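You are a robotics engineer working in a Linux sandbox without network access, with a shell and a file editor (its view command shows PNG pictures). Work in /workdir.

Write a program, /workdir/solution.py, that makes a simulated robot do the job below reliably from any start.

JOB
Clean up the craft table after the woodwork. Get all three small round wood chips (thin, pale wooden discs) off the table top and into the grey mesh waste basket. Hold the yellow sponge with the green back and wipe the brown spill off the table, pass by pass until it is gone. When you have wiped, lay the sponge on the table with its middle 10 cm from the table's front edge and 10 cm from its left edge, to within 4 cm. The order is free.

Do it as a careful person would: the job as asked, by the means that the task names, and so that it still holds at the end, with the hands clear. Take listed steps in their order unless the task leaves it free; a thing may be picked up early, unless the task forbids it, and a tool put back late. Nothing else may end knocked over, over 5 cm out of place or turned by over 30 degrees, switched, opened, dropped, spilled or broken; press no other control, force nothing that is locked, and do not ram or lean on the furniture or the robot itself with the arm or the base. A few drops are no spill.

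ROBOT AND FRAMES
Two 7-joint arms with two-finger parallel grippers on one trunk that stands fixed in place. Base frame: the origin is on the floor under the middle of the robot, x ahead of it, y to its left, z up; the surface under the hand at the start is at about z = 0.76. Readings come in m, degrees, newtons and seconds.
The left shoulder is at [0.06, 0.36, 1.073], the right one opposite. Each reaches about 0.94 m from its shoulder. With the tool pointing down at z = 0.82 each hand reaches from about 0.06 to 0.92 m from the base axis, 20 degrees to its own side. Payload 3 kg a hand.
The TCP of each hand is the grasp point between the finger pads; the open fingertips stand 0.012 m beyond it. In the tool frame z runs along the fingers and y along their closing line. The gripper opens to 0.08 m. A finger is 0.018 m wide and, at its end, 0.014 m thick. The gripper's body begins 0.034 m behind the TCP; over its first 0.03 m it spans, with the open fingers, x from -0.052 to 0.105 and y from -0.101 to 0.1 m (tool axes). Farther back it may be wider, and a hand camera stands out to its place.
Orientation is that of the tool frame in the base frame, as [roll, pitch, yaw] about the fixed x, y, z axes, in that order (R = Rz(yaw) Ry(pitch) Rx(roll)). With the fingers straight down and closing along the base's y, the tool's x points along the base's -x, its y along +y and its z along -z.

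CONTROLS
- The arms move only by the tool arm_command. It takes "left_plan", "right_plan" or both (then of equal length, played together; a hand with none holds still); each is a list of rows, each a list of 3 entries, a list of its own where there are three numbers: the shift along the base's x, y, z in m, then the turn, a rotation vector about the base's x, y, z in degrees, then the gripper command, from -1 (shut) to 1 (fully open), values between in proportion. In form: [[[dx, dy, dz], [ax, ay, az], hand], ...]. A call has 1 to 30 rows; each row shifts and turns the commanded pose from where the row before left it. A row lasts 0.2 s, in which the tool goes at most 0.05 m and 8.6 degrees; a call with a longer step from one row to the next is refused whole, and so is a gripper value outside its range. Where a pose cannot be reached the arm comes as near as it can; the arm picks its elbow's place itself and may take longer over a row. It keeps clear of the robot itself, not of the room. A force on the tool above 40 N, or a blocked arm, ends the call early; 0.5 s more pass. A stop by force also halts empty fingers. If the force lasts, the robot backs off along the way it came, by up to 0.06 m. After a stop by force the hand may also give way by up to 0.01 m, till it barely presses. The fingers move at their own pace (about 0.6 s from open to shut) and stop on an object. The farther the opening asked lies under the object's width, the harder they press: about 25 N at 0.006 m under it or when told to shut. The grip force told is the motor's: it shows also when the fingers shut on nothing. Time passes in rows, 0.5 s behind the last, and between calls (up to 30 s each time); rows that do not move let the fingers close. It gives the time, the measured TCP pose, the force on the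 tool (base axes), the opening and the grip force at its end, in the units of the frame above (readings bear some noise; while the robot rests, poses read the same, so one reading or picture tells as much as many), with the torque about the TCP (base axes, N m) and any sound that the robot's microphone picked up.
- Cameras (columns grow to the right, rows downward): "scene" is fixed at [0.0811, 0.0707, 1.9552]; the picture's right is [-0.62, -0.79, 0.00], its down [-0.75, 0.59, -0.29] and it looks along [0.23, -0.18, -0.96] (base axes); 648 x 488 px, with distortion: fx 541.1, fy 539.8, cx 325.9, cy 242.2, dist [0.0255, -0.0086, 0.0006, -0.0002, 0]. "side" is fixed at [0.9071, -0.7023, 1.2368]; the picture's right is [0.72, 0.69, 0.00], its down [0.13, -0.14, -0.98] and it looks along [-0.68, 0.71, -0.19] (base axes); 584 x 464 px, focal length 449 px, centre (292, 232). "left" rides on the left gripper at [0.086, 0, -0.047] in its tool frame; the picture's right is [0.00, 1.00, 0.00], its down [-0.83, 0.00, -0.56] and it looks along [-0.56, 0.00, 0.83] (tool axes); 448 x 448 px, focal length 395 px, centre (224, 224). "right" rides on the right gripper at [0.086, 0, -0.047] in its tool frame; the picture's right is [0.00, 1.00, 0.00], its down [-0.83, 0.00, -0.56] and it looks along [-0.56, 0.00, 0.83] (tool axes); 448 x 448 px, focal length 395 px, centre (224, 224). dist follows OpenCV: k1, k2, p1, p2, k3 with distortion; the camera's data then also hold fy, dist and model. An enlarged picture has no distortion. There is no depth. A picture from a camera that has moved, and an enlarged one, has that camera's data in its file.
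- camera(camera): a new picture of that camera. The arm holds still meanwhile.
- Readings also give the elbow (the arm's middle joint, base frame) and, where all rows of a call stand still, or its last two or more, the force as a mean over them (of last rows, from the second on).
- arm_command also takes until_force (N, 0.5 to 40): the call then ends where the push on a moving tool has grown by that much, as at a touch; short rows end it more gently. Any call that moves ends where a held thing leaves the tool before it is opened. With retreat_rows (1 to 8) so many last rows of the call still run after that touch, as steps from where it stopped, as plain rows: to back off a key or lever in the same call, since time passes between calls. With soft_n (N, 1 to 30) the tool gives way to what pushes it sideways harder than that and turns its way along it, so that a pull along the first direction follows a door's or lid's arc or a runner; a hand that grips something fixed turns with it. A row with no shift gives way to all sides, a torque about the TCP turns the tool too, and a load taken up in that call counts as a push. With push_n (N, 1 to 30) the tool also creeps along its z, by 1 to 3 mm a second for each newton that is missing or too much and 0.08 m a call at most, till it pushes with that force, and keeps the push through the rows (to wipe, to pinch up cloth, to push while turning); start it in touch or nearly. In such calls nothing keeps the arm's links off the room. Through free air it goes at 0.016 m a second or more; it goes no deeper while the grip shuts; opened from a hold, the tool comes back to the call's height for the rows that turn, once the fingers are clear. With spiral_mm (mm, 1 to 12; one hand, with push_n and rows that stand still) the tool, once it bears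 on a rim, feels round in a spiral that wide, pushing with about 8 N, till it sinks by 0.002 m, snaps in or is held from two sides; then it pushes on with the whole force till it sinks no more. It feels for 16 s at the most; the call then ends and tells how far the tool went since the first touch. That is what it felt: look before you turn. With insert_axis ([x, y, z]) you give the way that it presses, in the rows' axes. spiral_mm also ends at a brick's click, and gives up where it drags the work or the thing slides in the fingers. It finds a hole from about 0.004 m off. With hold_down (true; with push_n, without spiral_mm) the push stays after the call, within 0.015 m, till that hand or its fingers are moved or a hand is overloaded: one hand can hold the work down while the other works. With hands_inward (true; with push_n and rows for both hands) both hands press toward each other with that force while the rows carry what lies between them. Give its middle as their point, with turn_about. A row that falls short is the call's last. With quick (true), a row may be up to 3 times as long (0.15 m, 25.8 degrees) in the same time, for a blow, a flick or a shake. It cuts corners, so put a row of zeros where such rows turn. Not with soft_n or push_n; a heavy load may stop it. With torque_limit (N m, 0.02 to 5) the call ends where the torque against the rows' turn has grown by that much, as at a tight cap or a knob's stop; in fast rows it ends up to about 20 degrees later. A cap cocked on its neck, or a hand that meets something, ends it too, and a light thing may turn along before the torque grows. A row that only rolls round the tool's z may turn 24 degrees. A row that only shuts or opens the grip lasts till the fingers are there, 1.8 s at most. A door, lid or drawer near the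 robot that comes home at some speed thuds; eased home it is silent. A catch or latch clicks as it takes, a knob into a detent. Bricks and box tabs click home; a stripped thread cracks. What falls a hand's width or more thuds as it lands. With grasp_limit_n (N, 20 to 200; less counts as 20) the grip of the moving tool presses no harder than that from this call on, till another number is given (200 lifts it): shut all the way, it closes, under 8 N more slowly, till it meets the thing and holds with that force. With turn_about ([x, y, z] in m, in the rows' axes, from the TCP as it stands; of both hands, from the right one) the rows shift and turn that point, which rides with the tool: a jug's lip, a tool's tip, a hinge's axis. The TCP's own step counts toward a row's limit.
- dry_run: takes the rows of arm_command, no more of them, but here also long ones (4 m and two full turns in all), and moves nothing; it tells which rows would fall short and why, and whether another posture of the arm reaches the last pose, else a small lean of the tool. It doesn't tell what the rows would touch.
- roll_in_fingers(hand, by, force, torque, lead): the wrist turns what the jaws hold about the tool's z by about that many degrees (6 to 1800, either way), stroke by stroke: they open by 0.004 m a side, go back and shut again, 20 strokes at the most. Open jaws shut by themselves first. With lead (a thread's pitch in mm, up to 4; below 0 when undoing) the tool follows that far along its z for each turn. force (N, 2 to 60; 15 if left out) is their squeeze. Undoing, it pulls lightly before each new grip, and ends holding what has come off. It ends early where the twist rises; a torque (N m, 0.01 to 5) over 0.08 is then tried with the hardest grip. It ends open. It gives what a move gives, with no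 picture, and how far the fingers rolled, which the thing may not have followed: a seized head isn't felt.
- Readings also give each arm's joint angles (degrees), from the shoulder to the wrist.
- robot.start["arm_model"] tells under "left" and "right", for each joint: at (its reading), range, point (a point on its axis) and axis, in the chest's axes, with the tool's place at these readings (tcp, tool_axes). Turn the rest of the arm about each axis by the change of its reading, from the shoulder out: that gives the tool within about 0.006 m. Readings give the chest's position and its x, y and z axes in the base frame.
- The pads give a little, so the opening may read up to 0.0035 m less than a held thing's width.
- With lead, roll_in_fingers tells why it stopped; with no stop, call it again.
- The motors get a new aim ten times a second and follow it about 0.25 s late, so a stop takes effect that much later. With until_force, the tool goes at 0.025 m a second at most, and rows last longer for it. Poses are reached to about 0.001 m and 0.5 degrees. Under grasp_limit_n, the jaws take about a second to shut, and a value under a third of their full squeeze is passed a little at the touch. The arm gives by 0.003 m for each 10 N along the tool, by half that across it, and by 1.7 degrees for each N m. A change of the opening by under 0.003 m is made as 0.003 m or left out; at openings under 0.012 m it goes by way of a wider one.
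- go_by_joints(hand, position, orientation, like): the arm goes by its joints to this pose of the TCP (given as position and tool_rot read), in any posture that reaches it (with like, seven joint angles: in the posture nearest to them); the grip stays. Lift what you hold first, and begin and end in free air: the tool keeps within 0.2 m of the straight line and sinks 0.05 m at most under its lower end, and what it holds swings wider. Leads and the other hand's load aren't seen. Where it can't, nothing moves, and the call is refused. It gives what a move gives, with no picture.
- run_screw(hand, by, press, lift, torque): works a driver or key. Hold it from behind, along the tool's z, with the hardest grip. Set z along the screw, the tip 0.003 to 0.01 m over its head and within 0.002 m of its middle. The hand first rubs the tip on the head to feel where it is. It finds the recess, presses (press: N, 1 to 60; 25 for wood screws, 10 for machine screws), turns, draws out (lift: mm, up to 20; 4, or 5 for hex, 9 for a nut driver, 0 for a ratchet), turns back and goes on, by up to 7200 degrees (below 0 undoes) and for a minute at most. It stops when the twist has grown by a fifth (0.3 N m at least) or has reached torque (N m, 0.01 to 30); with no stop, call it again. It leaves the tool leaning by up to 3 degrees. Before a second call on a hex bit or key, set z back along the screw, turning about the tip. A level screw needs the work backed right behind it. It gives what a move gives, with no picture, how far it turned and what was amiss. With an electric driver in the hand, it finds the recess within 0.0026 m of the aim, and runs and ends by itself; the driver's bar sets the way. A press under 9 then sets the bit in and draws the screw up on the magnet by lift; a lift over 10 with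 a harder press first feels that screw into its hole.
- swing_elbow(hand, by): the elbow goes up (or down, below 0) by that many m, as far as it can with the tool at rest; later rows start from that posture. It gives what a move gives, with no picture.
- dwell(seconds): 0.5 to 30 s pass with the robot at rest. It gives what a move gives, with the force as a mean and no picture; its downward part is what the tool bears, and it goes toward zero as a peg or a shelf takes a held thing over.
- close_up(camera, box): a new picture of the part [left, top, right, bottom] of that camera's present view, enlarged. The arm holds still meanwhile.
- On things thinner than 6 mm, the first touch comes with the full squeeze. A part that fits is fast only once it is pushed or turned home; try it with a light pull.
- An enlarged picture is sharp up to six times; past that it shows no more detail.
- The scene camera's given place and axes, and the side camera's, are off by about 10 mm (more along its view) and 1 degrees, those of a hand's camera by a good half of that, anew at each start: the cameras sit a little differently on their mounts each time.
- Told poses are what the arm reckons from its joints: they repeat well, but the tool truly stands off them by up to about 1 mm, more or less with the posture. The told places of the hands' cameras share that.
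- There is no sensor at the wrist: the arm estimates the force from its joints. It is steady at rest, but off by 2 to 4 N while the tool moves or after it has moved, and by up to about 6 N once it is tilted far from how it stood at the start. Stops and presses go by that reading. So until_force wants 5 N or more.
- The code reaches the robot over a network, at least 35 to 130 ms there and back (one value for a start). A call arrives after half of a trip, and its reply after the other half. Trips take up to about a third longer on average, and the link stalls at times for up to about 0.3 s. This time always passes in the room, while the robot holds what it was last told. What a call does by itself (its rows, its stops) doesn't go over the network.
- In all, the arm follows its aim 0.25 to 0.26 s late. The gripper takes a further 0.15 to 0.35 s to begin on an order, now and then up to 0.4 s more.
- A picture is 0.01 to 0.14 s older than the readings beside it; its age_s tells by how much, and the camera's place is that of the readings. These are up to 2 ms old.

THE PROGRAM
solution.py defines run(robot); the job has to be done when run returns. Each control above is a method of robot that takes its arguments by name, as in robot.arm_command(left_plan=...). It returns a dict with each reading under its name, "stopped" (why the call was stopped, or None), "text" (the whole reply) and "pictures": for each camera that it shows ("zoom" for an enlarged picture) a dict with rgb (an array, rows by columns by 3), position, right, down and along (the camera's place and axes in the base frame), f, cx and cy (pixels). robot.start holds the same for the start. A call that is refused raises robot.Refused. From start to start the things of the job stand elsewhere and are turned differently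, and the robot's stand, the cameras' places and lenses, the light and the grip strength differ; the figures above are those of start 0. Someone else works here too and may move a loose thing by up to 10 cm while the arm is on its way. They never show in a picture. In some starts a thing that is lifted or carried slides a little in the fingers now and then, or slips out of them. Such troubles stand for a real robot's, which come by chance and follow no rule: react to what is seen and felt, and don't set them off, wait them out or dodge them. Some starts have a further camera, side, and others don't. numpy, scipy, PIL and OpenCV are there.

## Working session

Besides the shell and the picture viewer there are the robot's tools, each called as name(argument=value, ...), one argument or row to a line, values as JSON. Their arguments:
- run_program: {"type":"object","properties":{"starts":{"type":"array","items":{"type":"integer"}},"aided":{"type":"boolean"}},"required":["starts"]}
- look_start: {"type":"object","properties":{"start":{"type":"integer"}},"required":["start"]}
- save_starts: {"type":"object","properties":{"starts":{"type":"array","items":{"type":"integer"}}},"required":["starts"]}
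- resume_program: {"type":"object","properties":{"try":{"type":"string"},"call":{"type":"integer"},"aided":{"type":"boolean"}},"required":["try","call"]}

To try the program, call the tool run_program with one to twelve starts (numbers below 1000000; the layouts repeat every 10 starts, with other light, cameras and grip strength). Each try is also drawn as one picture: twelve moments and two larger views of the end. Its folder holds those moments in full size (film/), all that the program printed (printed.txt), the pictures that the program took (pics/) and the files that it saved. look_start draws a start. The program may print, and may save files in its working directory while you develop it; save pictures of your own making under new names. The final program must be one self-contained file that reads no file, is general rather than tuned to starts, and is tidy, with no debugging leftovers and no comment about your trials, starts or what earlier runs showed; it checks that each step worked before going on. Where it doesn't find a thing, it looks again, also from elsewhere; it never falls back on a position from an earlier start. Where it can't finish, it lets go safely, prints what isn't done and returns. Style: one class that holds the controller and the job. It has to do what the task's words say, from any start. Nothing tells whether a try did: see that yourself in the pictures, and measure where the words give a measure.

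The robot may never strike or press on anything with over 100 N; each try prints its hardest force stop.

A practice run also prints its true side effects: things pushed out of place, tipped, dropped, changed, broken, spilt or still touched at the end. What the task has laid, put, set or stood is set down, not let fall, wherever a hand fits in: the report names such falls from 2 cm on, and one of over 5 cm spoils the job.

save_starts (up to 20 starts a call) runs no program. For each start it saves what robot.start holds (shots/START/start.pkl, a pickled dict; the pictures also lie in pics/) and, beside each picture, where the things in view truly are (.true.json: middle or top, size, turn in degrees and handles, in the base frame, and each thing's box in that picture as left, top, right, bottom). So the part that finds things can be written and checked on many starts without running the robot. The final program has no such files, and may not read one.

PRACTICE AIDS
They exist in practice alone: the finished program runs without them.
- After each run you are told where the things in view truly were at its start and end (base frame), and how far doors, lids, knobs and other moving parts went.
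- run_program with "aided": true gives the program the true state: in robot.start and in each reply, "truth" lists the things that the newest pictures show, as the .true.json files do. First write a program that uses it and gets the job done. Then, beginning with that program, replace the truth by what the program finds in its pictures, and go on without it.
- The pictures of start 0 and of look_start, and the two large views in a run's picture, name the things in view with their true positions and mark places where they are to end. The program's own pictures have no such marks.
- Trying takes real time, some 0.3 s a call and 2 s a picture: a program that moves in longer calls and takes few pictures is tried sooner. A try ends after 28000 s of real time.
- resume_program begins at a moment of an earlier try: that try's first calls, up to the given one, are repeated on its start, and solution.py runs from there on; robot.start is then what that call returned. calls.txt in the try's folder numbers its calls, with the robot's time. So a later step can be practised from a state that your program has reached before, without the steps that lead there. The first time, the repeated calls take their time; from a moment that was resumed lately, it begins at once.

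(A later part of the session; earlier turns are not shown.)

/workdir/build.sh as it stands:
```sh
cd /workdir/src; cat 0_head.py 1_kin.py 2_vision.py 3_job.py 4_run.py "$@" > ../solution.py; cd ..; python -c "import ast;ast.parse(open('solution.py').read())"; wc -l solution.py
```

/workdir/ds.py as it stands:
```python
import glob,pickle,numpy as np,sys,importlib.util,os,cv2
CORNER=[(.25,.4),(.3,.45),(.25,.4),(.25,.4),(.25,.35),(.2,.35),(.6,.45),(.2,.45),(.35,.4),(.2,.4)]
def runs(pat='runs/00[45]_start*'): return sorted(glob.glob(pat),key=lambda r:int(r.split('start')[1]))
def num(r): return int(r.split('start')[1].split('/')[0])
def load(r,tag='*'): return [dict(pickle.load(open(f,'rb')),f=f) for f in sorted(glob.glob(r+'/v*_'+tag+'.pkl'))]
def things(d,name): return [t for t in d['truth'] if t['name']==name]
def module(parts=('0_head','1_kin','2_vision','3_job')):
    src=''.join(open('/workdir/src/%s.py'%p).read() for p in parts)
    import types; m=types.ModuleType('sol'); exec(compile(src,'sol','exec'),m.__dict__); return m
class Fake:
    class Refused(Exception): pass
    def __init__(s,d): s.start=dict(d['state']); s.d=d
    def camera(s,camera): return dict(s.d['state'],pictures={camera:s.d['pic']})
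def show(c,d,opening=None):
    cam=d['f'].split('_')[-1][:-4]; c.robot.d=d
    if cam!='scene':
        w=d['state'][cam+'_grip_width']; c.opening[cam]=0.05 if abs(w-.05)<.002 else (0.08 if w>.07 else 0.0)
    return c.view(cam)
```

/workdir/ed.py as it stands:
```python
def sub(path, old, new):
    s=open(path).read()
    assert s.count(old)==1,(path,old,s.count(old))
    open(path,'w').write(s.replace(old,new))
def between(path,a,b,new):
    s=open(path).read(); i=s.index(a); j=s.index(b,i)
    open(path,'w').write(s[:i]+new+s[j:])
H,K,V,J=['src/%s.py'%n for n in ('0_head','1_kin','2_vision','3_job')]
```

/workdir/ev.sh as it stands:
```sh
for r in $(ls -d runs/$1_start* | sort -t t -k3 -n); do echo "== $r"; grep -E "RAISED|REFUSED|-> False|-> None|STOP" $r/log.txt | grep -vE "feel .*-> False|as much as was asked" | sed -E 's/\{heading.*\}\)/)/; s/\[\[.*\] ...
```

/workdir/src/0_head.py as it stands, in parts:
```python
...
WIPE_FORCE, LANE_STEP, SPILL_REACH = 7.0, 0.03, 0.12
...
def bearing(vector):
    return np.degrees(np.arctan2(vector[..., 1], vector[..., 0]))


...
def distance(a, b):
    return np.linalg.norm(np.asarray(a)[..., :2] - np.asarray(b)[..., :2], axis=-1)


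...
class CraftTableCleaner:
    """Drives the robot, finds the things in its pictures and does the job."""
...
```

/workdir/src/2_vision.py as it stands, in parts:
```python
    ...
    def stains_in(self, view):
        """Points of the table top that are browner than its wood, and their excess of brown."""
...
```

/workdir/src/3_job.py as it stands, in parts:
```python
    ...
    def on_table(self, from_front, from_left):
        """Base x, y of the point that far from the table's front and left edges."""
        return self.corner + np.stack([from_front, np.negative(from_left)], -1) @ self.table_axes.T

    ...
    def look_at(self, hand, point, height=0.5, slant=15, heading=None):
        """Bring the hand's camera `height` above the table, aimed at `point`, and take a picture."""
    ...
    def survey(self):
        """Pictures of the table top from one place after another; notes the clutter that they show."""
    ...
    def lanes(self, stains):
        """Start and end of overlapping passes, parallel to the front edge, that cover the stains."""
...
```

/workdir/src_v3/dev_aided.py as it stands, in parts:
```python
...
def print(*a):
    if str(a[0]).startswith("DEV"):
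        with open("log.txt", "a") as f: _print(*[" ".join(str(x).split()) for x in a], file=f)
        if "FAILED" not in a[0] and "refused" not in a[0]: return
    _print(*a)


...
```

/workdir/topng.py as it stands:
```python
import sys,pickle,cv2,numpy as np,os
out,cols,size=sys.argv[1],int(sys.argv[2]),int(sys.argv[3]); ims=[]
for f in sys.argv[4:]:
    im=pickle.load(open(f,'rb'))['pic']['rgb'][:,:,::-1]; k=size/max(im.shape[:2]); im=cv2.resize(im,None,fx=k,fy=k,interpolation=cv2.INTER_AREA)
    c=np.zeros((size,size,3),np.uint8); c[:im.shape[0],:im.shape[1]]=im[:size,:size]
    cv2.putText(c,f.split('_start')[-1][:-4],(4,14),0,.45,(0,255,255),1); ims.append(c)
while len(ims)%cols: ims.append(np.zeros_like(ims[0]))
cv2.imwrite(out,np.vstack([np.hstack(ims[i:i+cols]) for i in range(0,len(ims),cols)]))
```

run_program(
  starts=[96,106,98,91,95,97,99],
  aided=true,
)

```text
start 96: the program ran to its end; ended at 217 s after 129 calls; force stops 0; side effects: none; picture: runs/013_start96/film.png
truly, at the start (base frame, m): wooden disc middle [0.692, 0.049, 0.762], turned -89.0 degrees; waste paper basket middle [0.717, -0.275, 0.905], turned 106.0 degrees; wooden disc middle [0.629, 0.007, 0.762], turned -13.0 degrees; wooden disc middle [0.665, -0.063, 0.762], turned 85.0 degrees; sponge middle [0.797, 0.35, 0.776]; table front strip top [0.735, -0.45, 0.76], turned -90.0 degrees
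truly, at the end (base frame, m): wooden disc middle [0.727, -0.274, 0.766], turned 127.0 degrees; waste paper basket middle [0.717, -0.275, 0.905], turned 106.0 degrees; wooden disc middle [0.762, -0.293, 0.766], turned 142.0 degrees; wooden disc middle [0.719, -0.316, 0.766], turned -105.0 degrees; sponge middle [0.699, 0.347, 0.776]; table front strip top [0.735, -0.45, 0.76], turned -90.0 degrees
truly, parts that move: heat tool switch slides from 0 (shut) to 10 (open) mm: -0 at the start, -0 to -0 on the way, -0 at the end
Done: the chips are in the basket, the spill is gone and the sponge lies at its place.

start 106: the program ran to its end; ended at 212 s after 129 calls; force stops 0; side effects: none; picture: runs/013_start106/film.png
truly, at the start (base frame, m): wooden disc middle [0.692, 0.049, 0.762], turned -89.0 degrees; waste paper basket middle [0.717, -0.275, 0.905], turned 106.0 degrees; wooden disc middle [0.629, 0.007, 0.762], turned -13.0 degrees; wooden disc middle [0.665, -0.063, 0.762], turned 85.0 degrees; sponge middle [0.797, 0.35, 0.776]; table front strip top [0.735, -0.45, 0.76], turned -90.0 degrees
truly, at the end (base frame, m): wooden disc middle [0.71, -0.26, 0.766], turned 132.0 degrees; waste paper basket middle [0.717, -0.275, 0.905], turned 106.0 degrees; wooden disc middle [0.792, -0.324, 0.766], turned 131.0 degrees; wooden disc middle [0.721, -0.315, 0.766], turned -104.0 degrees; sponge middle [0.704, 0.351, 0.776]; table front strip top [0.735, -0.45, 0.76], turned -90.0 degrees
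truly, parts that move: heat tool switch slides from 0 (shut) to 10 (open) mm: -0 at the start, -0 to -0 on the way, -0 at the end
Done: the chips are in the basket, the spill is gone and the sponge lies at its place.

start 98: the program ran to its end; ended at 194 s after 124 calls; force stops 0; side effects: none; picture: runs/013_start98/film.png
truly, at the start (base frame, m): wooden disc middle [0.401, -0.017, 0.762], turned -25.0 degrees; waste paper basket middle [0.493, -0.333, 0.905], turned -7.0 degrees; wooden disc middle [0.609, -0.154, 0.762], turned -72.0 degrees; wooden disc middle [0.529, -0.115, 0.762], turned -130.0 degrees; sponge middle [0.584, 0.074, 0.776]
truly, at the end (base frame, m): wooden disc middle [0.528, -0.347, 0.766], turned -160.0 degrees; waste paper basket middle [0.493, -0.333, 0.905], turned -7.0 degrees; wooden disc middle [0.489, -0.363, 0.766], turned 136.0 degrees; wooden disc middle [0.488, -0.316, 0.766], turned 38.0 degrees; sponge middle [0.456, 0.292, 0.776]; table front strip top [0.485, -0.5, 0.76], turned -90.0 degrees
truly, parts that move: heat tool switch slides from 0 (shut) to 10 (open) mm: -0 at the start, -0 to -0 on the way, -0 at the end
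Done: the chips are in the basket, the spill is gone and the sponge lies at its place.

start 91: the program ran to its end; ended at 191 s after 124 calls; force stops 0; side effects: none; picture: runs/013_start91/film.png
truly, at the start (base frame, m): wooden disc middle [0.503, -0.012, 0.762], turned 108.0 degrees; waste paper basket middle [0.425, -0.276, 0.905], turned 11.0 degrees; wooden disc middle [0.542, 0.124, 0.762], turned 66.0 degrees; wooden disc middle [0.329, -0.004, 0.762], turned -103.0 degrees; sponge middle [0.428, 0.337, 0.776]
truly, at the end (base frame, m): wooden disc middle [0.417, -0.295, 0.766], turned -34.0 degrees; waste paper basket middle [0.425, -0.276, 0.905], turned 11.0 degrees; wooden disc middle [0.418, -0.251, 0.766], turned -87.0 degrees; wooden disc middle [0.454, -0.273, 0.766], turned 132.0 degrees; sponge middle [0.408, 0.349, 0.776]; table front strip top [0.435, -0.45, 0.76], turned -90.0 degrees
truly, parts that move: heat tool switch slides from 0 (shut) to 10 (open) mm: -0 at the start, -0 to -0 on the way, -0 at the end
Done: the chips are in the basket, the spill is gone and the sponge lies at its place.

start 95: the program ran to its end; ended at 217 s after 143 calls; force stops 0; side effects: none; picture: runs/013_start95/film.png
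truly, at the start (base frame, m): wooden disc middle [0.267, -0.176, 0.762], turned -125.0 degrees; waste paper basket middle [0.323, -0.466, 0.905], turned -109.0 degrees; wooden disc middle [0.297, -0.046, 0.762], turned -122.0 degrees; wooden disc middle [0.307, -0.137, 0.762], turned -169.0 degrees; sponge middle [0.443, 0.26, 0.776]; table front strip top [0.335, -0.55, 0.76], turned -90.0 degrees
truly, at the end (base frame, m): wooden disc middle [0.315, -0.493, 0.766], turned 111.0 degrees; waste paper basket middle [0.323, -0.466, 0.905], turned -109.0 degrees; wooden disc middle [0.354, -0.477, 0.766], turned 111.0 degrees; wooden disc middle [0.313, -0.447, 0.766], turned 50.0 degrees; sponge middle [0.301, 0.244, 0.776]; table front strip top [0.335, -0.55, 0.76], turned -90.0 degrees
truly, parts that move: heat tool switch slides from 0 (shut) to 10 (open) mm: -0 at the start, -0 to -0 on the way, -0 at the end
Done: the chips are in the basket, the spill is gone and the sponge lies at its place.

start 97: the program ran to its end; ended at 253 s after 167 calls; force stops 0; side effects: none; picture: runs/013_start97/film.png
truly, at the start (base frame, m): wooden disc middle [0.369, -0.021, 0.762], turned -51.0 degrees; waste paper basket middle [0.324, -0.226, 0.905], turned 98.0 degrees; wooden disc middle [0.323, 0.02, 0.762], turned 102.0 degrees; wooden disc middle [0.366, 0.141, 0.762], turned -122.0 degrees; sponge middle [0.441, 0.06, 0.776]; patterned paper pad middle [0.942, -0.19, 1.234], turned -88.0 degrees; gift box middle [0.946, 0.02, 1.271], turned -99.0 degrees; box lid middle [0.946, 0.02, 1.312], turned -99.0 degrees
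truly, at the end (base frame, m): wooden disc middle [0.315, -0.2, 0.766], turned 168.0 degrees; waste paper basket middle [0.324, -0.226, 0.905], turned 97.0 degrees; wooden disc middle [0.381, -0.199, 0.766], turned -116.0 degrees; wooden disc middle [0.314, -0.241, 0.766], turned -116.0 degrees; sponge middle [0.299, 0.345, 0.776]; table front strip top [0.335, -0.45, 0.76], turned -90.0 degrees
truly, parts that move: heat tool switch slides from 0 (shut) to 10 (open) mm: -0 at the start, -0 to -0 on the way, -0 at the end
Done: the chips are in the basket, the spill is gone and the sponge lies at its place.

start 99: the program ran to its end; ended at 217 s after 144 calls; force stops 0; side effects: none; picture: runs/013_start99/film.png
truly, at the start (base frame, m): wooden disc middle [0.394, 0.115, 0.762], turned 105.0 degrees; waste paper basket middle [0.312, -0.443, 0.905], turned -171.0 degrees; wooden disc middle [0.223, -0.011, 0.762], turned -22.0 degrees; wooden disc middle [0.398, -0.089, 0.762], turned -103.0 degrees; sponge middle [0.375, 0.299, 0.776]; table front strip top [0.335, -0.5, 0.76], turned -90.0 degrees
truly, at the end (base frame, m): wooden disc middle [0.304, -0.437, 0.766], turned -50.0 degrees; waste paper basket middle [0.312, -0.443, 0.905], turned -171.0 degrees; wooden disc middle [0.342, -0.463, 0.766], turned -148.0 degrees; wooden disc middle [0.324, -0.39, 0.766], turned 105.0 degrees; sponge middle [0.302, 0.295, 0.776]; table front strip top [0.335, -0.5, 0.76], turned -90.0 degrees
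truly, parts that move: heat tool switch slides from 0 (shut) to 10 (open) mm: -0 at the start, -0 to -0 on the way, -0 at the end
Done: the chips are in the basket, the spill is gone and the sponge lies at its place.
```

```bash
cd /workdir; sh ev.sh 013 200; for r in runs/013_start*; do echo $r; grep -E "choose_hand|plan_work| lanes " $r/log.txt | sed -E 's/back:.*margin/margin/; s/way:.*delivers/delivers/; s/\| L.*//; s/plan_work \(.*\) ->/plan_work ->/' | cut -c1-220; done
```

```text
== runs/013_start91
== runs/013_start95
== runs/013_start96
   8.0 table_in (view) -> None | L [0.414, 0.22, 1.301] 0.05 0.1
  31.9 REFUSED 20 go_by_joints it found no way there; nothing moved
== runs/013_start97
  55.0 STOP 36 arm_command stopped in row 11 (left hand): the held thing left the tool; the commanded pose is now the measured one [-1.9, 0.2, -2.7] [0.3911, 0.1552, 1.1322]
  55.0 carry_to_basket (left, [0.391, 0.155]) -> False | L [0.391, 0.155, 1.132] 0.0 24.2
  85.5 STOP 57 arm_command stopped in row 22 (left hand): the held thing left the tool; the commanded pose is now the measured one [-3.7, -0.3, -2.6] [0.3507, -0.2093, 1.0968]
  85.5 carry_to_basket (left, [0.351, 0.095]) -> False | L [0.351, -0.209, 1.097] 0.0 24.1
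  91.1 plan_pinch (right, [0.367, -0.026]) -> None | L [0.34, 0.245, 1.187] 0.0498 0.2
 113.1 STOP 78 arm_command stopped in row 11 (left hand): the held thing left the tool; the commanded pose is now the measured one [-1.0, -0.6, -1.6] [0.3518, 0.0948, 1.1403]
 113.1 carry_to_basket (left, [0.351, 0.095]) -> False | L [0.352, 0.095, 1.14] 0.0 22.9
== runs/013_start98
== runs/013_start99
 117.2 STOP 80 arm_command stopped in row 11 (left hand): the held thing left the tool; the commanded pose is now the measured one [-2.0, 0.6, 0.4] [0.4009, -0.094, 1.1403]
 117.2 carry_to_basket (left, [0.4, -0.093]) -> False | L [0.401, -0.094, 1.14] 0.0 16.1
 146.1 STOP 101 arm_command stopped in row 16 (left hand): the held thing left the tool; the commanded pose is now the measured one [0.1, -0.7, -0.3] [0.3243, -0.3808, 1.133]
 146.1 carry_to_basket (left, [0.4, -0.053]) -> False | L [0.324, -0.381, 1.133] 0.0 15.7
== runs/013_start106
   8.1 table_in (view) -> None | L [0.414, 0.22, 1.302] 0.0501 0.1
  31.6 REFUSED 20 go_by_joints it found no way there; nothing moved
runs/013_start106
  37.4 choose_hand ([0.625, 0.007]) -> (left, {heading: -196.975, lean: -20.000, margin: 0.100, delivers: True}) 
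  72.1 choose_hand ([0.691, 0.05]) -> (left, {heading: 93.827, lean: -20.000, margin: 0.100, delivers: True}) 
 105.7 choose_hand ([0.664, -0.062]) -> (left, {heading: -214.972, lean: -20.000, margin: 0.033, delivers: True}) 
 143.8 lanes (array(5098, 2)) -> (([0.717, 0.316], [0.716, 0.113]), ([0.694, 0.316], [0.692, 0.113]), ([0.67, 0.316], [0.668, 0.114])) 
 144.9 plan_work -> (-0.500, 0.000) 
runs/013_start91
  28.0 choose_hand ([0.33, -0.003]) -> (left, {heading: 66.626, lean: -20.000, margin: 0.095, delivers: True}) 
  59.9 choose_hand ([0.544, 0.122]) -> (left, {heading: 93.894, lean: -20.000, margin: 0.100, delivers: True}) 
  90.3 choose_hand ([0.505, -0.014]) -> (left, {heading: 80.020, lean: -20.000, margin: 0.063, delivers: True}) 
 123.1 lanes (array(6159, 2)) -> (([0.42, 0.315], [0.419, 0.098]), ([0.396, 0.315], [0.395, 0.098]), ([0.373, 0.315], [0.372, 0.098])) 
 124.0 plan_work -> (-0.250, -6.000) 
runs/013_start95
  29.0 choose_hand ([0.298, -0.05]) -> (left, {heading: 60.141, lean: -20.000, margin: 0.100, delivers: True}) 
  61.9 choose_hand ([0.305, -0.141]) -> (left, {heading: 56.031, lean: -20.000, margin: 0.100, delivers: True}) 
  94.8 choose_hand ([0.265, -0.182]) -> (left, {heading: 50.674, lean: -20.000, margin: 0.098, delivers: True}) 
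 127.6 lanes (array(6040, 2)) -> (([0.32, 0.211], [0.32, -0.006]), ([0.296, 0.211], [0.296, -0.006]), ([0.272, 0.211], [0.272, -0.006])) 
 128.6 plan_work -> (0.000, -36.000) 
 152.2 plan_work -> (0.000, -36.000) 
runs/013_start96
  38.6 choose_hand ([0.629, 0.003]) -> (left, {heading: -197.096, lean: -20.000, margin: 0.098, delivers: True}) 
  73.5 choose_hand ([0.691, 0.047]) -> (left, {heading: 93.590, lean: -20.000, margin: 0.100, delivers: True}) 
 108.8 choose_hand ([0.664, -0.063]) -> (left, {heading: -215.036, lean: -20.000, margin: 0.032, delivers: True}) 
 147.7 lanes (array(5209, 2)) -> (([0.716, 0.311], [0.718, 0.094]), ([0.692, 0.31], [0.694, 0.094]), ([0.669, 0.31], [0.671, 0.094])) 
 148.7 plan_work -> (0.500, 0.000) 
runs/013_start97
  33.6 choose_hand ([0.366, 0.136]) -> (left, {heading: 83.869, lean: -20.000, margin: 0.100, delivers: True}) 
  59.2 choose_hand ([0.323, 0.015]) -> (left, {heading: 67.331, lean: -20.000, margin: 0.036, delivers: True}) 
  91.1 choose_hand ([0.367, -0.026]) -> (left, {heading: 68.527, lean: -20.000, margin: -0.003, delivers: True}) 
 117.2 choose_hand ([0.34, 0.114]) -> (left, {heading: 78.738, lean: -20.000, margin: 0.099, delivers: True}) 
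 148.9 choose_hand ([0.309, 0.098]) -> (left, {heading: 73.595, lean: -20.000, margin: 0.092, delivers: True}) 
 182.0 lanes (array(6704, 2)) -> (([0.316, 0.317], [0.317, 0.104]), ([0.292, 0.317], [0.293, 0.104]), ([0.268, 0.317], [0.269, 0.104])) 
 183.1 plan_work -> (0.250, -36.000) 
runs/013_start98
  26.2 choose_hand ([0.402, -0.02]) -> (left, {heading: 71.938, lean: -20.000, margin: 0.100, delivers: True}) 
  57.2 choose_hand ([0.528, -0.117]) -> (left, {heading: -225.582, lean: -20.000, margin: 0.037, delivers: True}) 
  94.7 choose_hand ([0.607, -0.156]) -> (left, {heading: 91.698, lean: -25.000, margin: 0.025, delivers: True}) 
 127.8 lanes (array(6288, 2)) -> (([0.47, 0.263], [0.471, 0.043]), ([0.446, 0.262], [0.447, 0.043]), ([0.422, 0.262], [0.423, 0.043])) 
 128.7 plan_work -> (0.250, 0.000) 
runs/013_start99
  31.8 choose_hand ([0.229, -0.015]) -> (left, {heading: 54.243, lean: -20.000, margin: 0.100, delivers: True}) 
  62.1 choose_hand ([0.399, 0.112]) -> (left, {heading: 83.842, lean: -20.000, margin: 0.100, delivers: True}) 
  95.4 choose_hand ([0.399, -0.094]) -> (left, {heading: 66.758, lean: -20.000, margin: 0.100, delivers: True}) 
 121.2 choose_hand ([0.408, -0.063]) -> (left, {heading: 69.477, lean: -20.000, margin: 0.100, delivers: True}) 
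 151.4 lanes (array(6677, 2)) -> (([0.322, 0.266], [0.325, 0.054]), ([0.297, 0.266], [0.301, 0.054]), ([0.273, 0.266], [0.276, 0.053])) 
 152.4 plan_work -> (1.000, -36.000) 
```

```bash
cd /workdir; sh build.sh; awk 'length > 120 {print FILENAME": "FNR": "length}' solution.py; grep -nE "#" solution.py; grep -nE "print\(|open\(|pickle|truth" solution.py; sed -n '/^    def find_spill/,/^    def find_chip/p' solution.py; sed -n '/^    def inspect/,$p' solution.py; grep -nE "^    def " solution.py | wc -l; python - <<'EOF'
import ast
t=ast.parse(open('/workdir/solution.py').read())
for n in ast.walk(t):
    if isinstance(n,ast.FunctionDef) and not ast.get_docstring(n): print(n.name,end=' ')
EOF
```

```text
982 solution.py
9:# The things of the job (m).
17:# The robot (m).
26:# Balls that enclose the hand (tool x, y, z, radius) and the forearm (aside, behind the wrist, radius).
36:# How the job is done (m, N).
104:    # ---------------------------------------------------------------- arm model
178:    # ---------------------------------------------------------------- controller
267:    # ---------------------------------------------------------------- pictures
362:    # ---------------------------------------------------------------- things in a picture
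434:            # From afar, a dark line counts only where it is no part of a cord, an edge or a stain.
497:    # ---------------------------------------------------------------- looking around
628:    # ---------------------------------------------------------------- chips
706:        # The arm may have come in another posture than the one asked for.
797:    # ---------------------------------------------------------------- sponge and spill
919:    # ---------------------------------------------------------------- the whole job
952:            # The finger pads show best against the table top; each picture adds to the calibration.
944:                print("Interrupted:", trouble)
976:            print("Not done:", "; ".join(self.unfinished()) + ".")
978:            print("Done: the chips are in the basket, the spill is gone and the sponge lies at its place.")
    def find_spill(self):
        """Note the points of the spill and of the drops round it, and the lanes that cover them."""
        for view in self.survey():
            points, brown = self.stains_in(view)
            if np.sum(brown > 0.5) > 300:
                self.spill = points[distance(points, np.median(points[brown > 0.5], 0)) < SPILL_REACH]
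                self.lanes_left = self.lanes(self.spill)
                return

    def find_chip(self):
    def inspect(self, goal):
        """Look whether stains are left and the sponge lies at the goal. Returns the sponge, or None."""
        views = self.survey()
        first = next(views)
        if self.spill is not None and not self.lanes_left:
            stains = self.stains_in(first)[0]
            stains = stains[distance(stains, np.median(self.spill, 0)) < SPILL_REACH]
            self.lanes_left = self.lanes(stains) if len(stains) else []
        self.wiped = self.spill is not None and not self.lanes_left
        sponge = next(filter(None, map(self.sponge_in, itertools.chain([first], views))), None)
        self.laid = sponge is not None and distance(sponge[0], goal) < 0.02
        return sponge

    def clear_spill(self):
        """Wipe till no stain shows and the sponge is seen at its place."""
        self.set_opening("left", FULL_OPENING)
        if self.spill is None:
            self.find_spill()
        goal = self.on_table(SPONGE_INSET, SPONGE_INSET)
        for _ in range(6):
            sponge = self.inspect(goal)
            if sponge is None or (self.laid and not self.lanes_left):
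                return
            self.laid = False
            self.attempt(self.use_sponge, sponge, goal)
        self.inspect(goal)

    # ---------------------------------------------------------------- the whole job

    def let_go(self, hand):
        """Set down what the hand still holds, open it and raise it."""
        sponge = self.opening[hand] == SPONGE_OPENING
        if self.holding(hand):
            here = self.position(hand)
            if here[2] > TABLE_Z + 0.1:
                self.move(hand, at_height(self.lift_spot(hand, here), here[2]), attitude(self.heading(hand), 0))
                self.move(hand, at_height(self.position(hand), TABLE_Z + 0.06))
            rest = at_height(self.position(hand), TABLE_Z + (SPONGE_GRIP_HEIGHT if sponge else TIP_REACH + 0.002))
            if self.position(hand)[2] > rest[2] + 0.002:
                self.feel(hand, rest, 0.003)
        if self.opening[hand] < CHIP_OPENING:
            self.set_opening(hand, FULL_OPENING if sponge else CHIP_OPENING)
        if self.position(hand)[2] < TABLE_Z + 0.06:
            self.move(hand, self.position(hand) + 0.045 * UP, step=0.02)
        self.rise(hand)

    def attempt(self, action, *arguments):
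        """Do an action and then free the hands, also where the arm is stopped or a call is refused."""
        for step, values in [(action, arguments)] + [(self.let_go, [hand]) for hand in SIDE]:
            try:
                step(*values)
            except (RuntimeError, self.robot.Refused) as trouble:
                print("Interrupted:", trouble)

    def get_bearings(self):
        """Calibrate both hand cameras and find the table and the basket."""
        for hand in SIDE:
            self.set_opening(hand, CHIP_OPENING)
        self.find_table()
        for from_left in (0.45, 0.6, 0.35):
            # The finger pads show best against the table top; each picture adds to the calibration.
            if not self.camera_shift["right"].any():
                self.look_at("right", self.on_table(0.1, from_left), 0.5, 0, bearing(self.table_axes[:, 0]))
        self.find_basket()

    def unfinished(self):
        missing = CHIP_COUNT - self.binned
        checks = {"%d of the chips not seen to reach the basket" % missing: missing <= 0,
                  "the spill not found" if self.spill is None else "the spill not wiped away": self.wiped,
                  "the sponge not laid at its place": self.laid}
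        return [words for words, done in checks.items() if not done]

    def work(self):
        """Chips first, so that the sponge sweeps none off the table; a second round takes up what is left."""
        for _ in range(2):
            if self.basket is None:
                self.attempt(self.get_bearings)
            if self.basket is not None:
                self.attempt(self.clear_chips)
                self.attempt(self.clear_spill)
            if not self.unfinished():
                break
        self.attempt(self.park, "left")
        if self.unfinished():
            print("Not done:", "; ".join(self.unfinished()) + ".")
        else:
            print("Done: the chips are in the basket, the spill is gone and the sponge lies at its place.")


def run(robot):
    CraftTableCleaner(robot).work()
74
bearing direction wrapped at_height distance run __init__ shoulder call position axes heading joints set_opening holding pixel_size wooden basket_moved unfinished ring evidence mean ring 
```

```bash
cd /workdir; cat > e14.py <<'EOF'
from ed import *
between(J,'''        views = self.survey()
        first = next(views)''','''        self.laid = sponge is not None''','''        if self.spill is not None and not self.lanes_left:
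            middle = np.median(self.spill, 0)
            stains = self.stains_in(self.look_at("left", middle, 0.5, 5, bearing(self.table_axes[:, 0])))[0]
            stains = stains[distance(stains, middle) < SPILL_REACH]
            self.lanes_left = self.lanes(stains) if len(stains) else []
        self.wiped = self.spill is not None and not self.lanes_left
        sponge = next(filter(None, map(self.sponge_in, self.survey())), None)
''')
EOF
python e14.py; sh build.sh dev_log.py; python - <<'EOF'
import ds,numpy as np
m=ds.module(); d=ds.load('runs/011_start60')[0]
for lay,co in enumerate(ds.CORNER):
    c=m.CraftTableCleaner(ds.Fake(d)); c.corner=np.array(co); c.basket=c.on_table(.12,.68)
    c.park=lambda h:None; c.view=lambda h:None
    c.state['right_position']=[.36,-.66,1.36]
    c.travel=lambda h,p,a,j: print(co,np.round(p,3),np.round(p+a@m.CAMERA_PLACE,3),np.round(j))
    c.look_at('left',c.on_table(.095,.26),.5,5,0)
EOF
```

```text
1016 solution.py
(0.25, 0.4) [0.388 0.14  1.177] [0.336 0.14  1.26 ] [ 27. -13.  -0. 115.  13. 104.  27.]
(0.3, 0.45) [0.438 0.19  1.177] [0.386 0.19  1.26 ] [ 19.  -8.  -0. 110.  10. 106.  19.]
(0.25, 0.4) [0.388 0.14  1.177] [0.336 0.14  1.26 ] [ 27. -13.  -0. 115.  13. 104.  27.]
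(0.25, 0.4) [0.388 0.14  1.177] [0.336 0.14  1.26 ] [ 27. -13.  -0. 115.  13. 104.  27.]
(0.25, 0.35) [0.388 0.09  1.177] [0.336 0.09  1.26 ] [ 32.  -9.  -0. 111.  15. 102.  32.]
(0.2, 0.35) [0.338 0.09  1.177] [0.286 0.09  1.26 ] [ 35. -16.  -0. 119.  16. 101.  35.]
(0.6, 0.45) [0.664 0.19  1.187] [0.598 0.19  1.26 ] [ 14.  31.   0.  56.   5. 112.  15.]
(0.2, 0.45) [0.338 0.19  1.177] [0.286 0.19  1.26 ] [ 24. -24.  -1. 126.  11. 105.  24.]
(0.35, 0.4) [0.488 0.14  1.177] [0.436 0.14  1.26 ] [ 22.   4.   0.  96.  11. 107.  23.]
(0.2, 0.4) [0.338 0.14  1.177] [0.286 0.14  1.26 ] [ 30. -21.  -1. 123.  14. 103.  30.]
```

run_program(
  starts=[110,111,112,113,114,115,116,117,118,119,126,127],
)

```text
start 110: the program ran to its end; ended at 188 s after 125 calls; force stops 0; side effects: none; picture: runs/014_start110/film.png
truly, at the start (base frame, m): wooden disc middle [0.392, -0.042, 0.762], turned 157.0 degrees; waste paper basket middle [0.354, -0.272, 0.905], turned 179.0 degrees; wooden disc middle [0.503, -0.086, 0.762], turned -33.0 degrees; wooden disc middle [0.485, 0.004, 0.762], turned -165.0 degrees; sponge middle [0.451, 0.306, 0.776]
truly, at the end (base frame, m): wooden disc middle [0.345, -0.296, 0.766], turned 170.0 degrees; waste paper basket middle [0.354, -0.272, 0.905], turned 179.0 degrees; wooden disc middle [0.344, -0.251, 0.766], turned -7.0 degrees; wooden disc middle [0.383, -0.275, 0.766], turned 177.0 degrees; sponge middle [0.351, 0.297, 0.776]; table front strip top [0.385, -0.5, 0.76], turned -90.0 degrees
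truly, parts that move: heat tool switch slides from 0 (shut) to 10 (open) mm: -0 at the start, -0 to -0 on the way, -0 at the end
Done: the chips are in the basket, the spill is gone and the sponge lies at its place.

start 111: the program ran to its end; ended at 199 s after 130 calls; force stops 0; side effects: none; picture: runs/014_start111/film.png
truly, at the start (base frame, m): wooden disc middle [0.503, -0.012, 0.762], turned 108.0 degrees; waste paper basket middle [0.425, -0.276, 0.905], turned 11.0 degrees; wooden disc middle [0.542, 0.124, 0.762], turned 66.0 degrees; wooden disc middle [0.329, -0.004, 0.762], turned -103.0 degrees; sponge middle [0.428, 0.337, 0.776]
truly, at the end (base frame, m): wooden disc middle [0.41, -0.243, 0.766], turned 114.0 degrees; waste paper basket middle [0.425, -0.276, 0.905], turned 11.0 degrees; wooden disc middle [0.45, -0.262, 0.766], turned 36.0 degrees; wooden disc middle [0.414, -0.291, 0.766], turned -125.0 degrees; sponge middle [0.399, 0.351, 0.776]; table front strip top [0.435, -0.45, 0.76], turned -90.0 degrees
truly, parts that move: heat tool switch slides from 0 (shut) to 10 (open) mm: -0 at the start, -0 to -0 on the way, -0 at the end
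Done: the chips are in the basket, the spill is gone and the sponge lies at its place.

start 112: the program ran to its end; ended at 196 s after 126 calls; force stops 0; side effects: none; picture: runs/014_start112/film.png
truly, at the start (base frame, m): wooden disc middle [0.436, -0.074, 0.762], turned -5.0 degrees; waste paper basket middle [0.369, -0.284, 0.905], turned 7.0 degrees; wooden disc middle [0.457, 0.002, 0.762], turned 158.0 degrees; wooden disc middle [0.262, 0.128, 0.762], turned 73.0 degrees; sponge middle [0.468, 0.29, 0.776]; table front strip top [0.385, -0.5, 0.76], turned -90.0 degrees
truly, at the end (base frame, m): wooden disc middle [0.356, -0.305, 0.766], turned 22.0 degrees; waste paper basket middle [0.369, -0.284, 0.905], turned 7.0 degrees; wooden disc middle [0.357, -0.262, 0.766], turned 135.0 degrees; wooden disc middle [0.396, -0.285, 0.766], turned 14.0 degrees; sponge middle [0.353, 0.301, 0.776]; table front strip top [0.385, -0.5, 0.76], turned -90.0 degrees
truly, parts that move: heat tool switch slides from 0 (shut) to 10 (open) mm: -0 at the start, -0 to -0 on the way, -0 at the end
Done: the chips are in the basket, the spill is gone and the sponge lies at its place.

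start 113: the program ran to its end; ended at 214 s after 146 calls; force stops 0; side effects: none; picture: runs/014_start113/film.png
truly, at the start (base frame, m): wooden disc middle [0.475, -0.03, 0.762], turned -115.0 degrees; waste paper basket middle [0.4, -0.25, 0.905], turned -90.0 degrees; wooden disc middle [0.269, 0.186, 0.762], turned -129.0 degrees; wooden disc middle [0.382, -0.034, 0.762], turned -36.0 degrees; sponge middle [0.383, 0.235, 0.776]; table front strip top [0.385, -0.5, 0.76], turned -90.0 degrees
truly, at the end (base frame, m): wooden disc middle [0.386, -0.277, 0.766], turned -105.0 degrees; waste paper basket middle [0.4, -0.25, 0.905], turned -90.0 degrees; wooden disc middle [0.382, -0.235, 0.766], turned -162.0 degrees; wooden disc middle [0.42, -0.256, 0.766], turned -32.0 degrees; sponge middle [0.354, 0.299, 0.776]; table front strip top [0.385, -0.5, 0.76], turned -90.0 degrees
truly, parts that move: heat tool switch slides from 0 (shut) to 10 (open) mm: -0 at the start, -0 to -0 on the way, -0 at the end
Done: the chips are in the basket, the spill is gone and the sponge lies at its place.

start 114: the program ran to its end; ended at 242 s after 169 calls; force stops 0; side effects: none; picture: runs/014_start114/film.png
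truly, at the start (base frame, m): wooden disc middle [0.402, -0.118, 0.762], turned 89.0 degrees; waste paper basket middle [0.366, -0.305, 0.905], turned -164.0 degrees; wooden disc middle [0.344, -0.016, 0.762], turned 13.0 degrees; wooden disc middle [0.491, -0.036, 0.762], turned 162.0 degrees; sponge middle [0.461, 0.256, 0.776]; table front strip top [0.385, -0.55, 0.76], turned -90.0 degrees; patterned paper pad middle [0.992, -0.29, 1.234], turned -88.0 degrees; gift box middle [0.996, -0.08, 1.271], turned -99.0 degrees; box lid middle [0.996, -0.08, 1.312], turned -99.0 degrees; blue ribbon reel middle [0.956, -0.45, 1.237], turned -93.0 degrees
truly, at the end (base frame, m): wooden disc middle [0.347, -0.323, 0.766], turned 85.0 degrees; waste paper basket middle [0.366, -0.305, 0.905], turned -164.0 degrees; wooden disc middle [0.356, -0.277, 0.766], turned -12.0 degrees; wooden disc middle [0.385, -0.301, 0.766], turned 141.0 degrees; sponge middle [0.34, 0.244, 0.776]; table front strip top [0.385, -0.55, 0.76], turned -90.0 degrees
truly, parts that move: heat tool switch slides from 0 (shut) to 10 (open) mm: -0 at the start, -0 to -0 on the way, -0 at the end
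Done: the chips are in the basket, the spill is gone and the sponge lies at its place.

start 115: the program ran to its end; ended at 192 s after 126 calls; force stops 0; side effects: none; picture: runs/014_start115/film.png
truly, at the start (base frame, m): wooden disc middle [0.267, -0.176, 0.762], turned -125.0 degrees; waste paper basket middle [0.323, -0.466, 0.905], turned -109.0 degrees; wooden disc middle [0.297, -0.046, 0.762], turned -122.0 degrees; wooden disc middle [0.307, -0.137, 0.762], turned -169.0 degrees; sponge middle [0.443, 0.26, 0.776]; table front strip top [0.335, -0.55, 0.76], turned -90.0 degrees; patterned paper pad middle [0.942, -0.29, 1.234], turned -88.0 degrees; blue ribbon reel middle [0.906, -0.45, 1.237], turned -93.0 degrees
truly, at the end (base frame, m): wooden disc middle [0.309, -0.499, 0.766], turned -136.0 degrees; waste paper basket middle [0.323, -0.466, 0.905], turned -109.0 degrees; wooden disc middle [0.345, -0.473, 0.766], turned -134.0 degrees; wooden disc middle [0.308, -0.453, 0.766], turned -170.0 degrees; sponge middle [0.304, 0.25, 0.776]; table front strip top [0.335, -0.55, 0.76], turned -90.0 degrees
truly, parts that move: heat tool switch slides from 0 (shut) to 10 (open) mm: -0 at the start, -0 to -0 on the way, -0 at the end
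Done: the chips are in the basket, the spill is gone and the sponge lies at its place.

start 116: the program ran to its end; ended at 208 s after 127 calls; force stops 0; side effects: none; picture: runs/014_start116/film.png
truly, at the start (base frame, m): wooden disc middle [0.692, 0.049, 0.762], turned -89.0 degrees; waste paper basket middle [0.717, -0.275, 0.905], turned 106.0 degrees; wooden disc middle [0.629, 0.007, 0.762], turned -13.0 degrees; wooden disc middle [0.665, -0.063, 0.762], turned 85.0 degrees; sponge middle [0.797, 0.35, 0.776]; table front strip top [0.735, -0.45, 0.76], turned -90.0 degrees
truly, at the end (base frame, m): wooden disc middle [0.701, -0.251, 0.766], turned -106.0 degrees; waste paper basket middle [0.717, -0.275, 0.905], turned 106.0 degrees; wooden disc middle [0.743, -0.278, 0.766], turned -39.0 degrees; wooden disc middle [0.701, -0.295, 0.766], turned 104.0 degrees; sponge middle [0.699, 0.349, 0.776]; table front strip top [0.735, -0.45, 0.76], turned -90.0 degrees
truly, parts that move: heat tool switch slides from 0 (shut) to 10 (open) mm: -0 at the start, -0 to -0 on the way, -0 at the end
Done: the chips are in the basket, the spill is gone and the sponge lies at its place.

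start 117: the program ran to its end; ended at 182 s after 125 calls; force stops 0; side effects: none; picture: runs/014_start117/film.png
truly, at the start (base frame, m): wooden disc middle [0.369, -0.021, 0.762], turned -51.0 degrees; waste paper basket middle [0.324, -0.226, 0.905], turned 97.0 degrees; wooden disc middle [0.323, 0.02, 0.762], turned 101.0 degrees; wooden disc middle [0.366, 0.141, 0.762], turned -122.0 degrees; sponge middle [0.441, 0.06, 0.776]; heat tool switch middle [0.557, 0.3, 0.833], slid to -0.0 (shut 0.0, open 0.01)
truly, at the end (base frame, m): wooden disc middle [0.305, -0.246, 0.766], turned -38.0 degrees; waste paper basket middle [0.324, -0.226, 0.905], turned 97.0 degrees; wooden disc middle [0.305, -0.203, 0.766], turned 103.0 degrees; wooden disc middle [0.344, -0.226, 0.766], turned -150.0 degrees; sponge middle [0.303, 0.349, 0.776]; table front strip top [0.335, -0.45, 0.76], turned -90.0 degrees
truly, parts that move: heat tool switch slides from 0 (shut) to 10 (open) mm: -0 at the start, -0 to -0 on the way, -0 at the end
Done: the chips are in the basket, the spill is gone and the sponge lies at its place.

start 118: the program ran to its end; ended at 192 s after 130 calls; force stops 0; side effects: none; picture: runs/014_start118/film.png
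truly, at the start (base frame, m): wooden disc middle [0.401, -0.017, 0.762], turned -25.0 degrees; waste paper basket middle [0.493, -0.333, 0.905], turned -7.0 degrees; wooden disc middle [0.609, -0.154, 0.762], turned -72.0 degrees; wooden disc middle [0.529, -0.115, 0.762], turned -130.0 degrees; sponge middle [0.584, 0.074, 0.776]; table front strip top [0.485, -0.5, 0.76], turned -90.0 degrees
truly, at the end (base frame, m): wooden disc middle [0.524, -0.328, 0.766], turned -33.0 degrees; waste paper basket middle [0.493, -0.333, 0.905], turned -7.0 degrees; wooden disc middle [0.485, -0.35, 0.766], turned -42.0 degrees; wooden disc middle [0.485, -0.305, 0.766], turned -111.0 degrees; sponge middle [0.446, 0.296, 0.776]; table front strip top [0.485, -0.5, 0.76], turned -90.0 degrees
truly, parts that move: heat tool switch slides from 0 (shut) to 10 (open) mm: -0 at the start, -0 to -0 on the way, -0 at the end
Done: the chips are in the basket, the spill is gone and the sponge lies at its place.

start 119: the program ran to its end; ended at 182 s after 124 calls; force stops 0; side effects: none; picture: runs/014_start119/film.png
truly, at the start (base frame, m): wooden disc middle [0.394, 0.115, 0.762], turned 105.0 degrees; waste paper basket middle [0.312, -0.443, 0.905], turned -171.0 degrees; wooden disc middle [0.223, -0.011, 0.762], turned -22.0 degrees; wooden disc middle [0.398, -0.089, 0.762], turned -103.0 degrees; sponge middle [0.375, 0.299, 0.776]; patterned paper pad middle [0.942, -0.24, 1.234], turned -88.0 degrees; gift box middle [0.946, -0.03, 1.271], turned -99.0 degrees; box lid middle [0.946, -0.03, 1.312], turned -99.0 degrees; heat tool switch middle [0.557, 0.25, 0.833], slid to -0.0 (shut 0.0, open 0.01)
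truly, at the end (base frame, m): wooden disc middle [0.297, -0.424, 0.766], turned 68.0 degrees; waste paper basket middle [0.312, -0.443, 0.905], turned -171.0 degrees; wooden disc middle [0.334, -0.447, 0.766], turned -95.0 degrees; wooden disc middle [0.297, -0.47, 0.766], turned -123.0 degrees; sponge middle [0.302, 0.295, 0.776]; table front strip top [0.335, -0.5, 0.76], turned -90.0 degrees
truly, parts that move: heat tool switch slides from 0 (shut) to 10 (open) mm: -0 at the start, -0 to -0 on the way, -0 at the end
Done: the chips are in the basket, the spill is gone and the sponge lies at its place.

start 126: the program ran to its end; ended at 201 s after 128 calls; force stops 0; side effects: none; picture: runs/014_start126/film.png
truly, at the start (base frame, m): wooden disc middle [0.692, 0.049, 0.762], turned -89.0 degrees; waste paper basket middle [0.717, -0.275, 0.905], turned 106.0 degrees; wooden disc middle [0.629, 0.007, 0.762], turned -13.0 degrees; wooden disc middle [0.665, -0.063, 0.762], turned 85.0 degrees; sponge middle [0.797, 0.35, 0.776]; table front strip top [0.735, -0.45, 0.76], turned -90.0 degrees
truly, at the end (base frame, m): wooden disc middle [0.699, -0.251, 0.766], turned -106.0 degrees; waste paper basket middle [0.717, -0.275, 0.905], turned 106.0 degrees; wooden disc middle [0.743, -0.278, 0.766], turned -40.0 degrees; wooden disc middle [0.704, -0.298, 0.766], turned 104.0 degrees; sponge middle [0.703, 0.346, 0.776]; table front strip top [0.735, -0.45, 0.76], turned -90.0 degrees
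truly, parts that move: heat tool switch slides from 0 (shut) to 10 (open) mm: -0 at the start, -0 to -0 on the way, -0 at the end
Done: the chips are in the basket, the spill is gone and the sponge lies at its place.

start 127: the program ran to its end; ended at 186 s after 125 calls; force stops 0; side effects: none; picture: runs/014_start127/film.png
truly, at the start (base frame, m): wooden disc middle [0.369, -0.021, 0.762], turned -51.0 degrees; waste paper basket middle [0.324, -0.226, 0.905], turned 97.0 degrees; wooden disc middle [0.323, 0.02, 0.762], turned 101.0 degrees; wooden disc middle [0.366, 0.141, 0.762], turned -122.0 degrees; sponge middle [0.441, 0.06, 0.776]; table front strip top [0.335, -0.45, 0.76], turned -90.0 degrees
truly, at the end (base frame, m): wooden disc middle [0.305, -0.242, 0.766], turned -38.0 degrees; waste paper basket middle [0.324, -0.226, 0.905], turned 97.0 degrees; wooden disc middle [0.308, -0.199, 0.766], turned 103.0 degrees; wooden disc middle [0.345, -0.226, 0.766], turned -152.0 degrees; sponge middle [0.299, 0.352, 0.776]; table front strip top [0.335, -0.45, 0.76], turned -90.0 degrees
truly, parts that move: heat tool switch slides from 0 (shut) to 10 (open) mm: -0 at the start, -0 to -0 on the way, -0 at the end
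Done: the chips are in the basket, the spill is gone and the sponge lies at its place.
```

```bash
cd /workdir; sh ev.sh 014 170; for r in runs/014_start*; do echo -n "$r "; grep -E "stains_in" $r/log.txt | sed -E 's/.*-> //; s/\| L.*//' | tr '\n' ' '; grep -E "basket_in" $r/log.txt | head -2 | sed -E 's/.*-> //; s/\| L.*//' | tr '\n' ' '; echo; done; python topng.py m.png 4 400 $(for r in $(ls -d runs/014_start*); do ls $r/v*_x_left.pkl | tail -2 | head -1; done)
```

```text
== runs/014_start110
 131.2 STOP 98 arm_command stopped in row 1 (left hand): the held thing left the tool; the commanded pose is now the measured one [0.3, 0.9, 0.6] [0.4507, 0.3051, 0.787]
== runs/014_start111
== runs/014_start112
 138.9 STOP 98 arm_command stopped in row 1 (left hand): the held thing left the tool; the commanded pose is now the measured one [0.0, -0.3, 0.2] [0.4665, 0.2904, 0.7871
== runs/014_start113
  82.4 STOP 55 arm_command stopped in row 11 (left hand): the held thing left the tool; the commanded pose is now the measured one [0.5, -0.4, -0.4] [0.445, 0.1312, 1.111
  82.4 carry_to_basket (left, [0.445, 0.131]) -> False | L [0.445, 0.131, 1.112] 0.0 14.3
== runs/014_start114
  85.2 STOP 58 arm_command stopped in row 4 (left hand): the held thing left the tool; the commanded pose is now the measured one [-0.9, -0.6, -0.3] [0.4297, -0.0895, 1.1
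  85.2 carry_to_basket (left, [0.465, -0.009]) -> False | L [0.43, -0.09, 1.126] 0.0 27.0
 108.0 STOP 78 arm_command stopped in row 4 (left hand): the held thing left the tool; the commanded pose is now the measured one [-0.6, -0.8, -0.1] [0.4246, 0.012, 0.928
 108.0 carry_to_basket (left, [0.425, 0.012]) -> False | L [0.425, 0.012, 0.929] 0.0 29.5
== runs/014_start115
== runs/014_start116
   8.0 table_in (view) -> None | L [0.414, 0.22, 1.301] 0.05 0.1
  26.4 REFUSED 16 go_by_joints it found no way there; nothing moved
== runs/014_start117
== runs/014_start118
 133.1 STOP 101 arm_command stopped in row 1 (left hand): the held thing left the tool; the commanded pose is now the measured one [0.9, 0.8, 3.2] [0.5836, 0.0727, 0.7876
 135.9 STOP 103 arm_command stopped in row 1 (left hand): the held thing left the tool; the commanded pose is now the measured one [0.2, 2.0, 0.2] [0.5829, 0.0725, 0.8121
== runs/014_start119
 128.7 STOP 97 arm_command stopped in row 1 (left hand): the held thing left the tool; the commanded pose is now the measured one [3.2, -0.2, 2.4] [0.3737, 0.2993, 0.7884
== runs/014_start126
   7.6 table_in (view) -> None | L [0.414, 0.22, 1.302] 0.05 0.1
  25.4 REFUSED 16 go_by_joints it found no way there; nothing moved
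== runs/014_start127
runs/014_start110 (array(6225, 2), array(6225,))  (array(344, 2), array(344,))  [0.357, -0.277]  [0.357, -0.274]  
runs/014_start111 (array(6588, 2), array(6588,))  (array(584, 2), array(584,))  [0.423, -0.265]  [0.423, -0.265]  
runs/014_start112 (array(6287, 2), array(6287,))  (array(416, 2), array(416,))  [0.369, -0.286]  [0.369, -0.283]  
runs/014_start113 (array(6375, 2), array(6375,))  (array(744, 2), array(744,))  [0.396, -0.256]  [0.396, -0.256]  
runs/014_start114 (array(6702, 2), array(6702,))  (array(316, 2), array(316,))  [0.36, -0.301]  [0.36, -0.304]  
runs/014_start115 (array(6224, 2), array(6224,))  (array(286, 2), array(286,))  [0.318, -0.469]  [0.321, -0.472]  
runs/014_start116 (array(5512, 2), array(5512,))  (array(189, 2), array(189,))  [0.711, -0.274]  [0.711, -0.271]  
runs/014_start117 (array(6936, 2), array(6936,))  (array(540, 2), array(540,))  [0.318, -0.226]  [0.318, -0.226]  
runs/014_start118 (array(6459, 2), array(6459,))  (array(256, 2), array(256,))  [0.498, -0.328]  [0.498, -0.328]  
runs/014_start119 (array(7052, 2), array(7052,))  (array(529, 2), array(529,))  [0.309, -0.445]  [0.309, -0.445]  
runs/014_start126 (array(5250, 2), array(5250,))  (array(153, 2), array(153,))  [0.711, -0.268]  [0.711, -0.271]  
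runs/014_start127 (array(7077, 2), array(7077,))  (array(604, 2), array(604,))  [0.321, -0.223]  [0.318, -0.223]  
```

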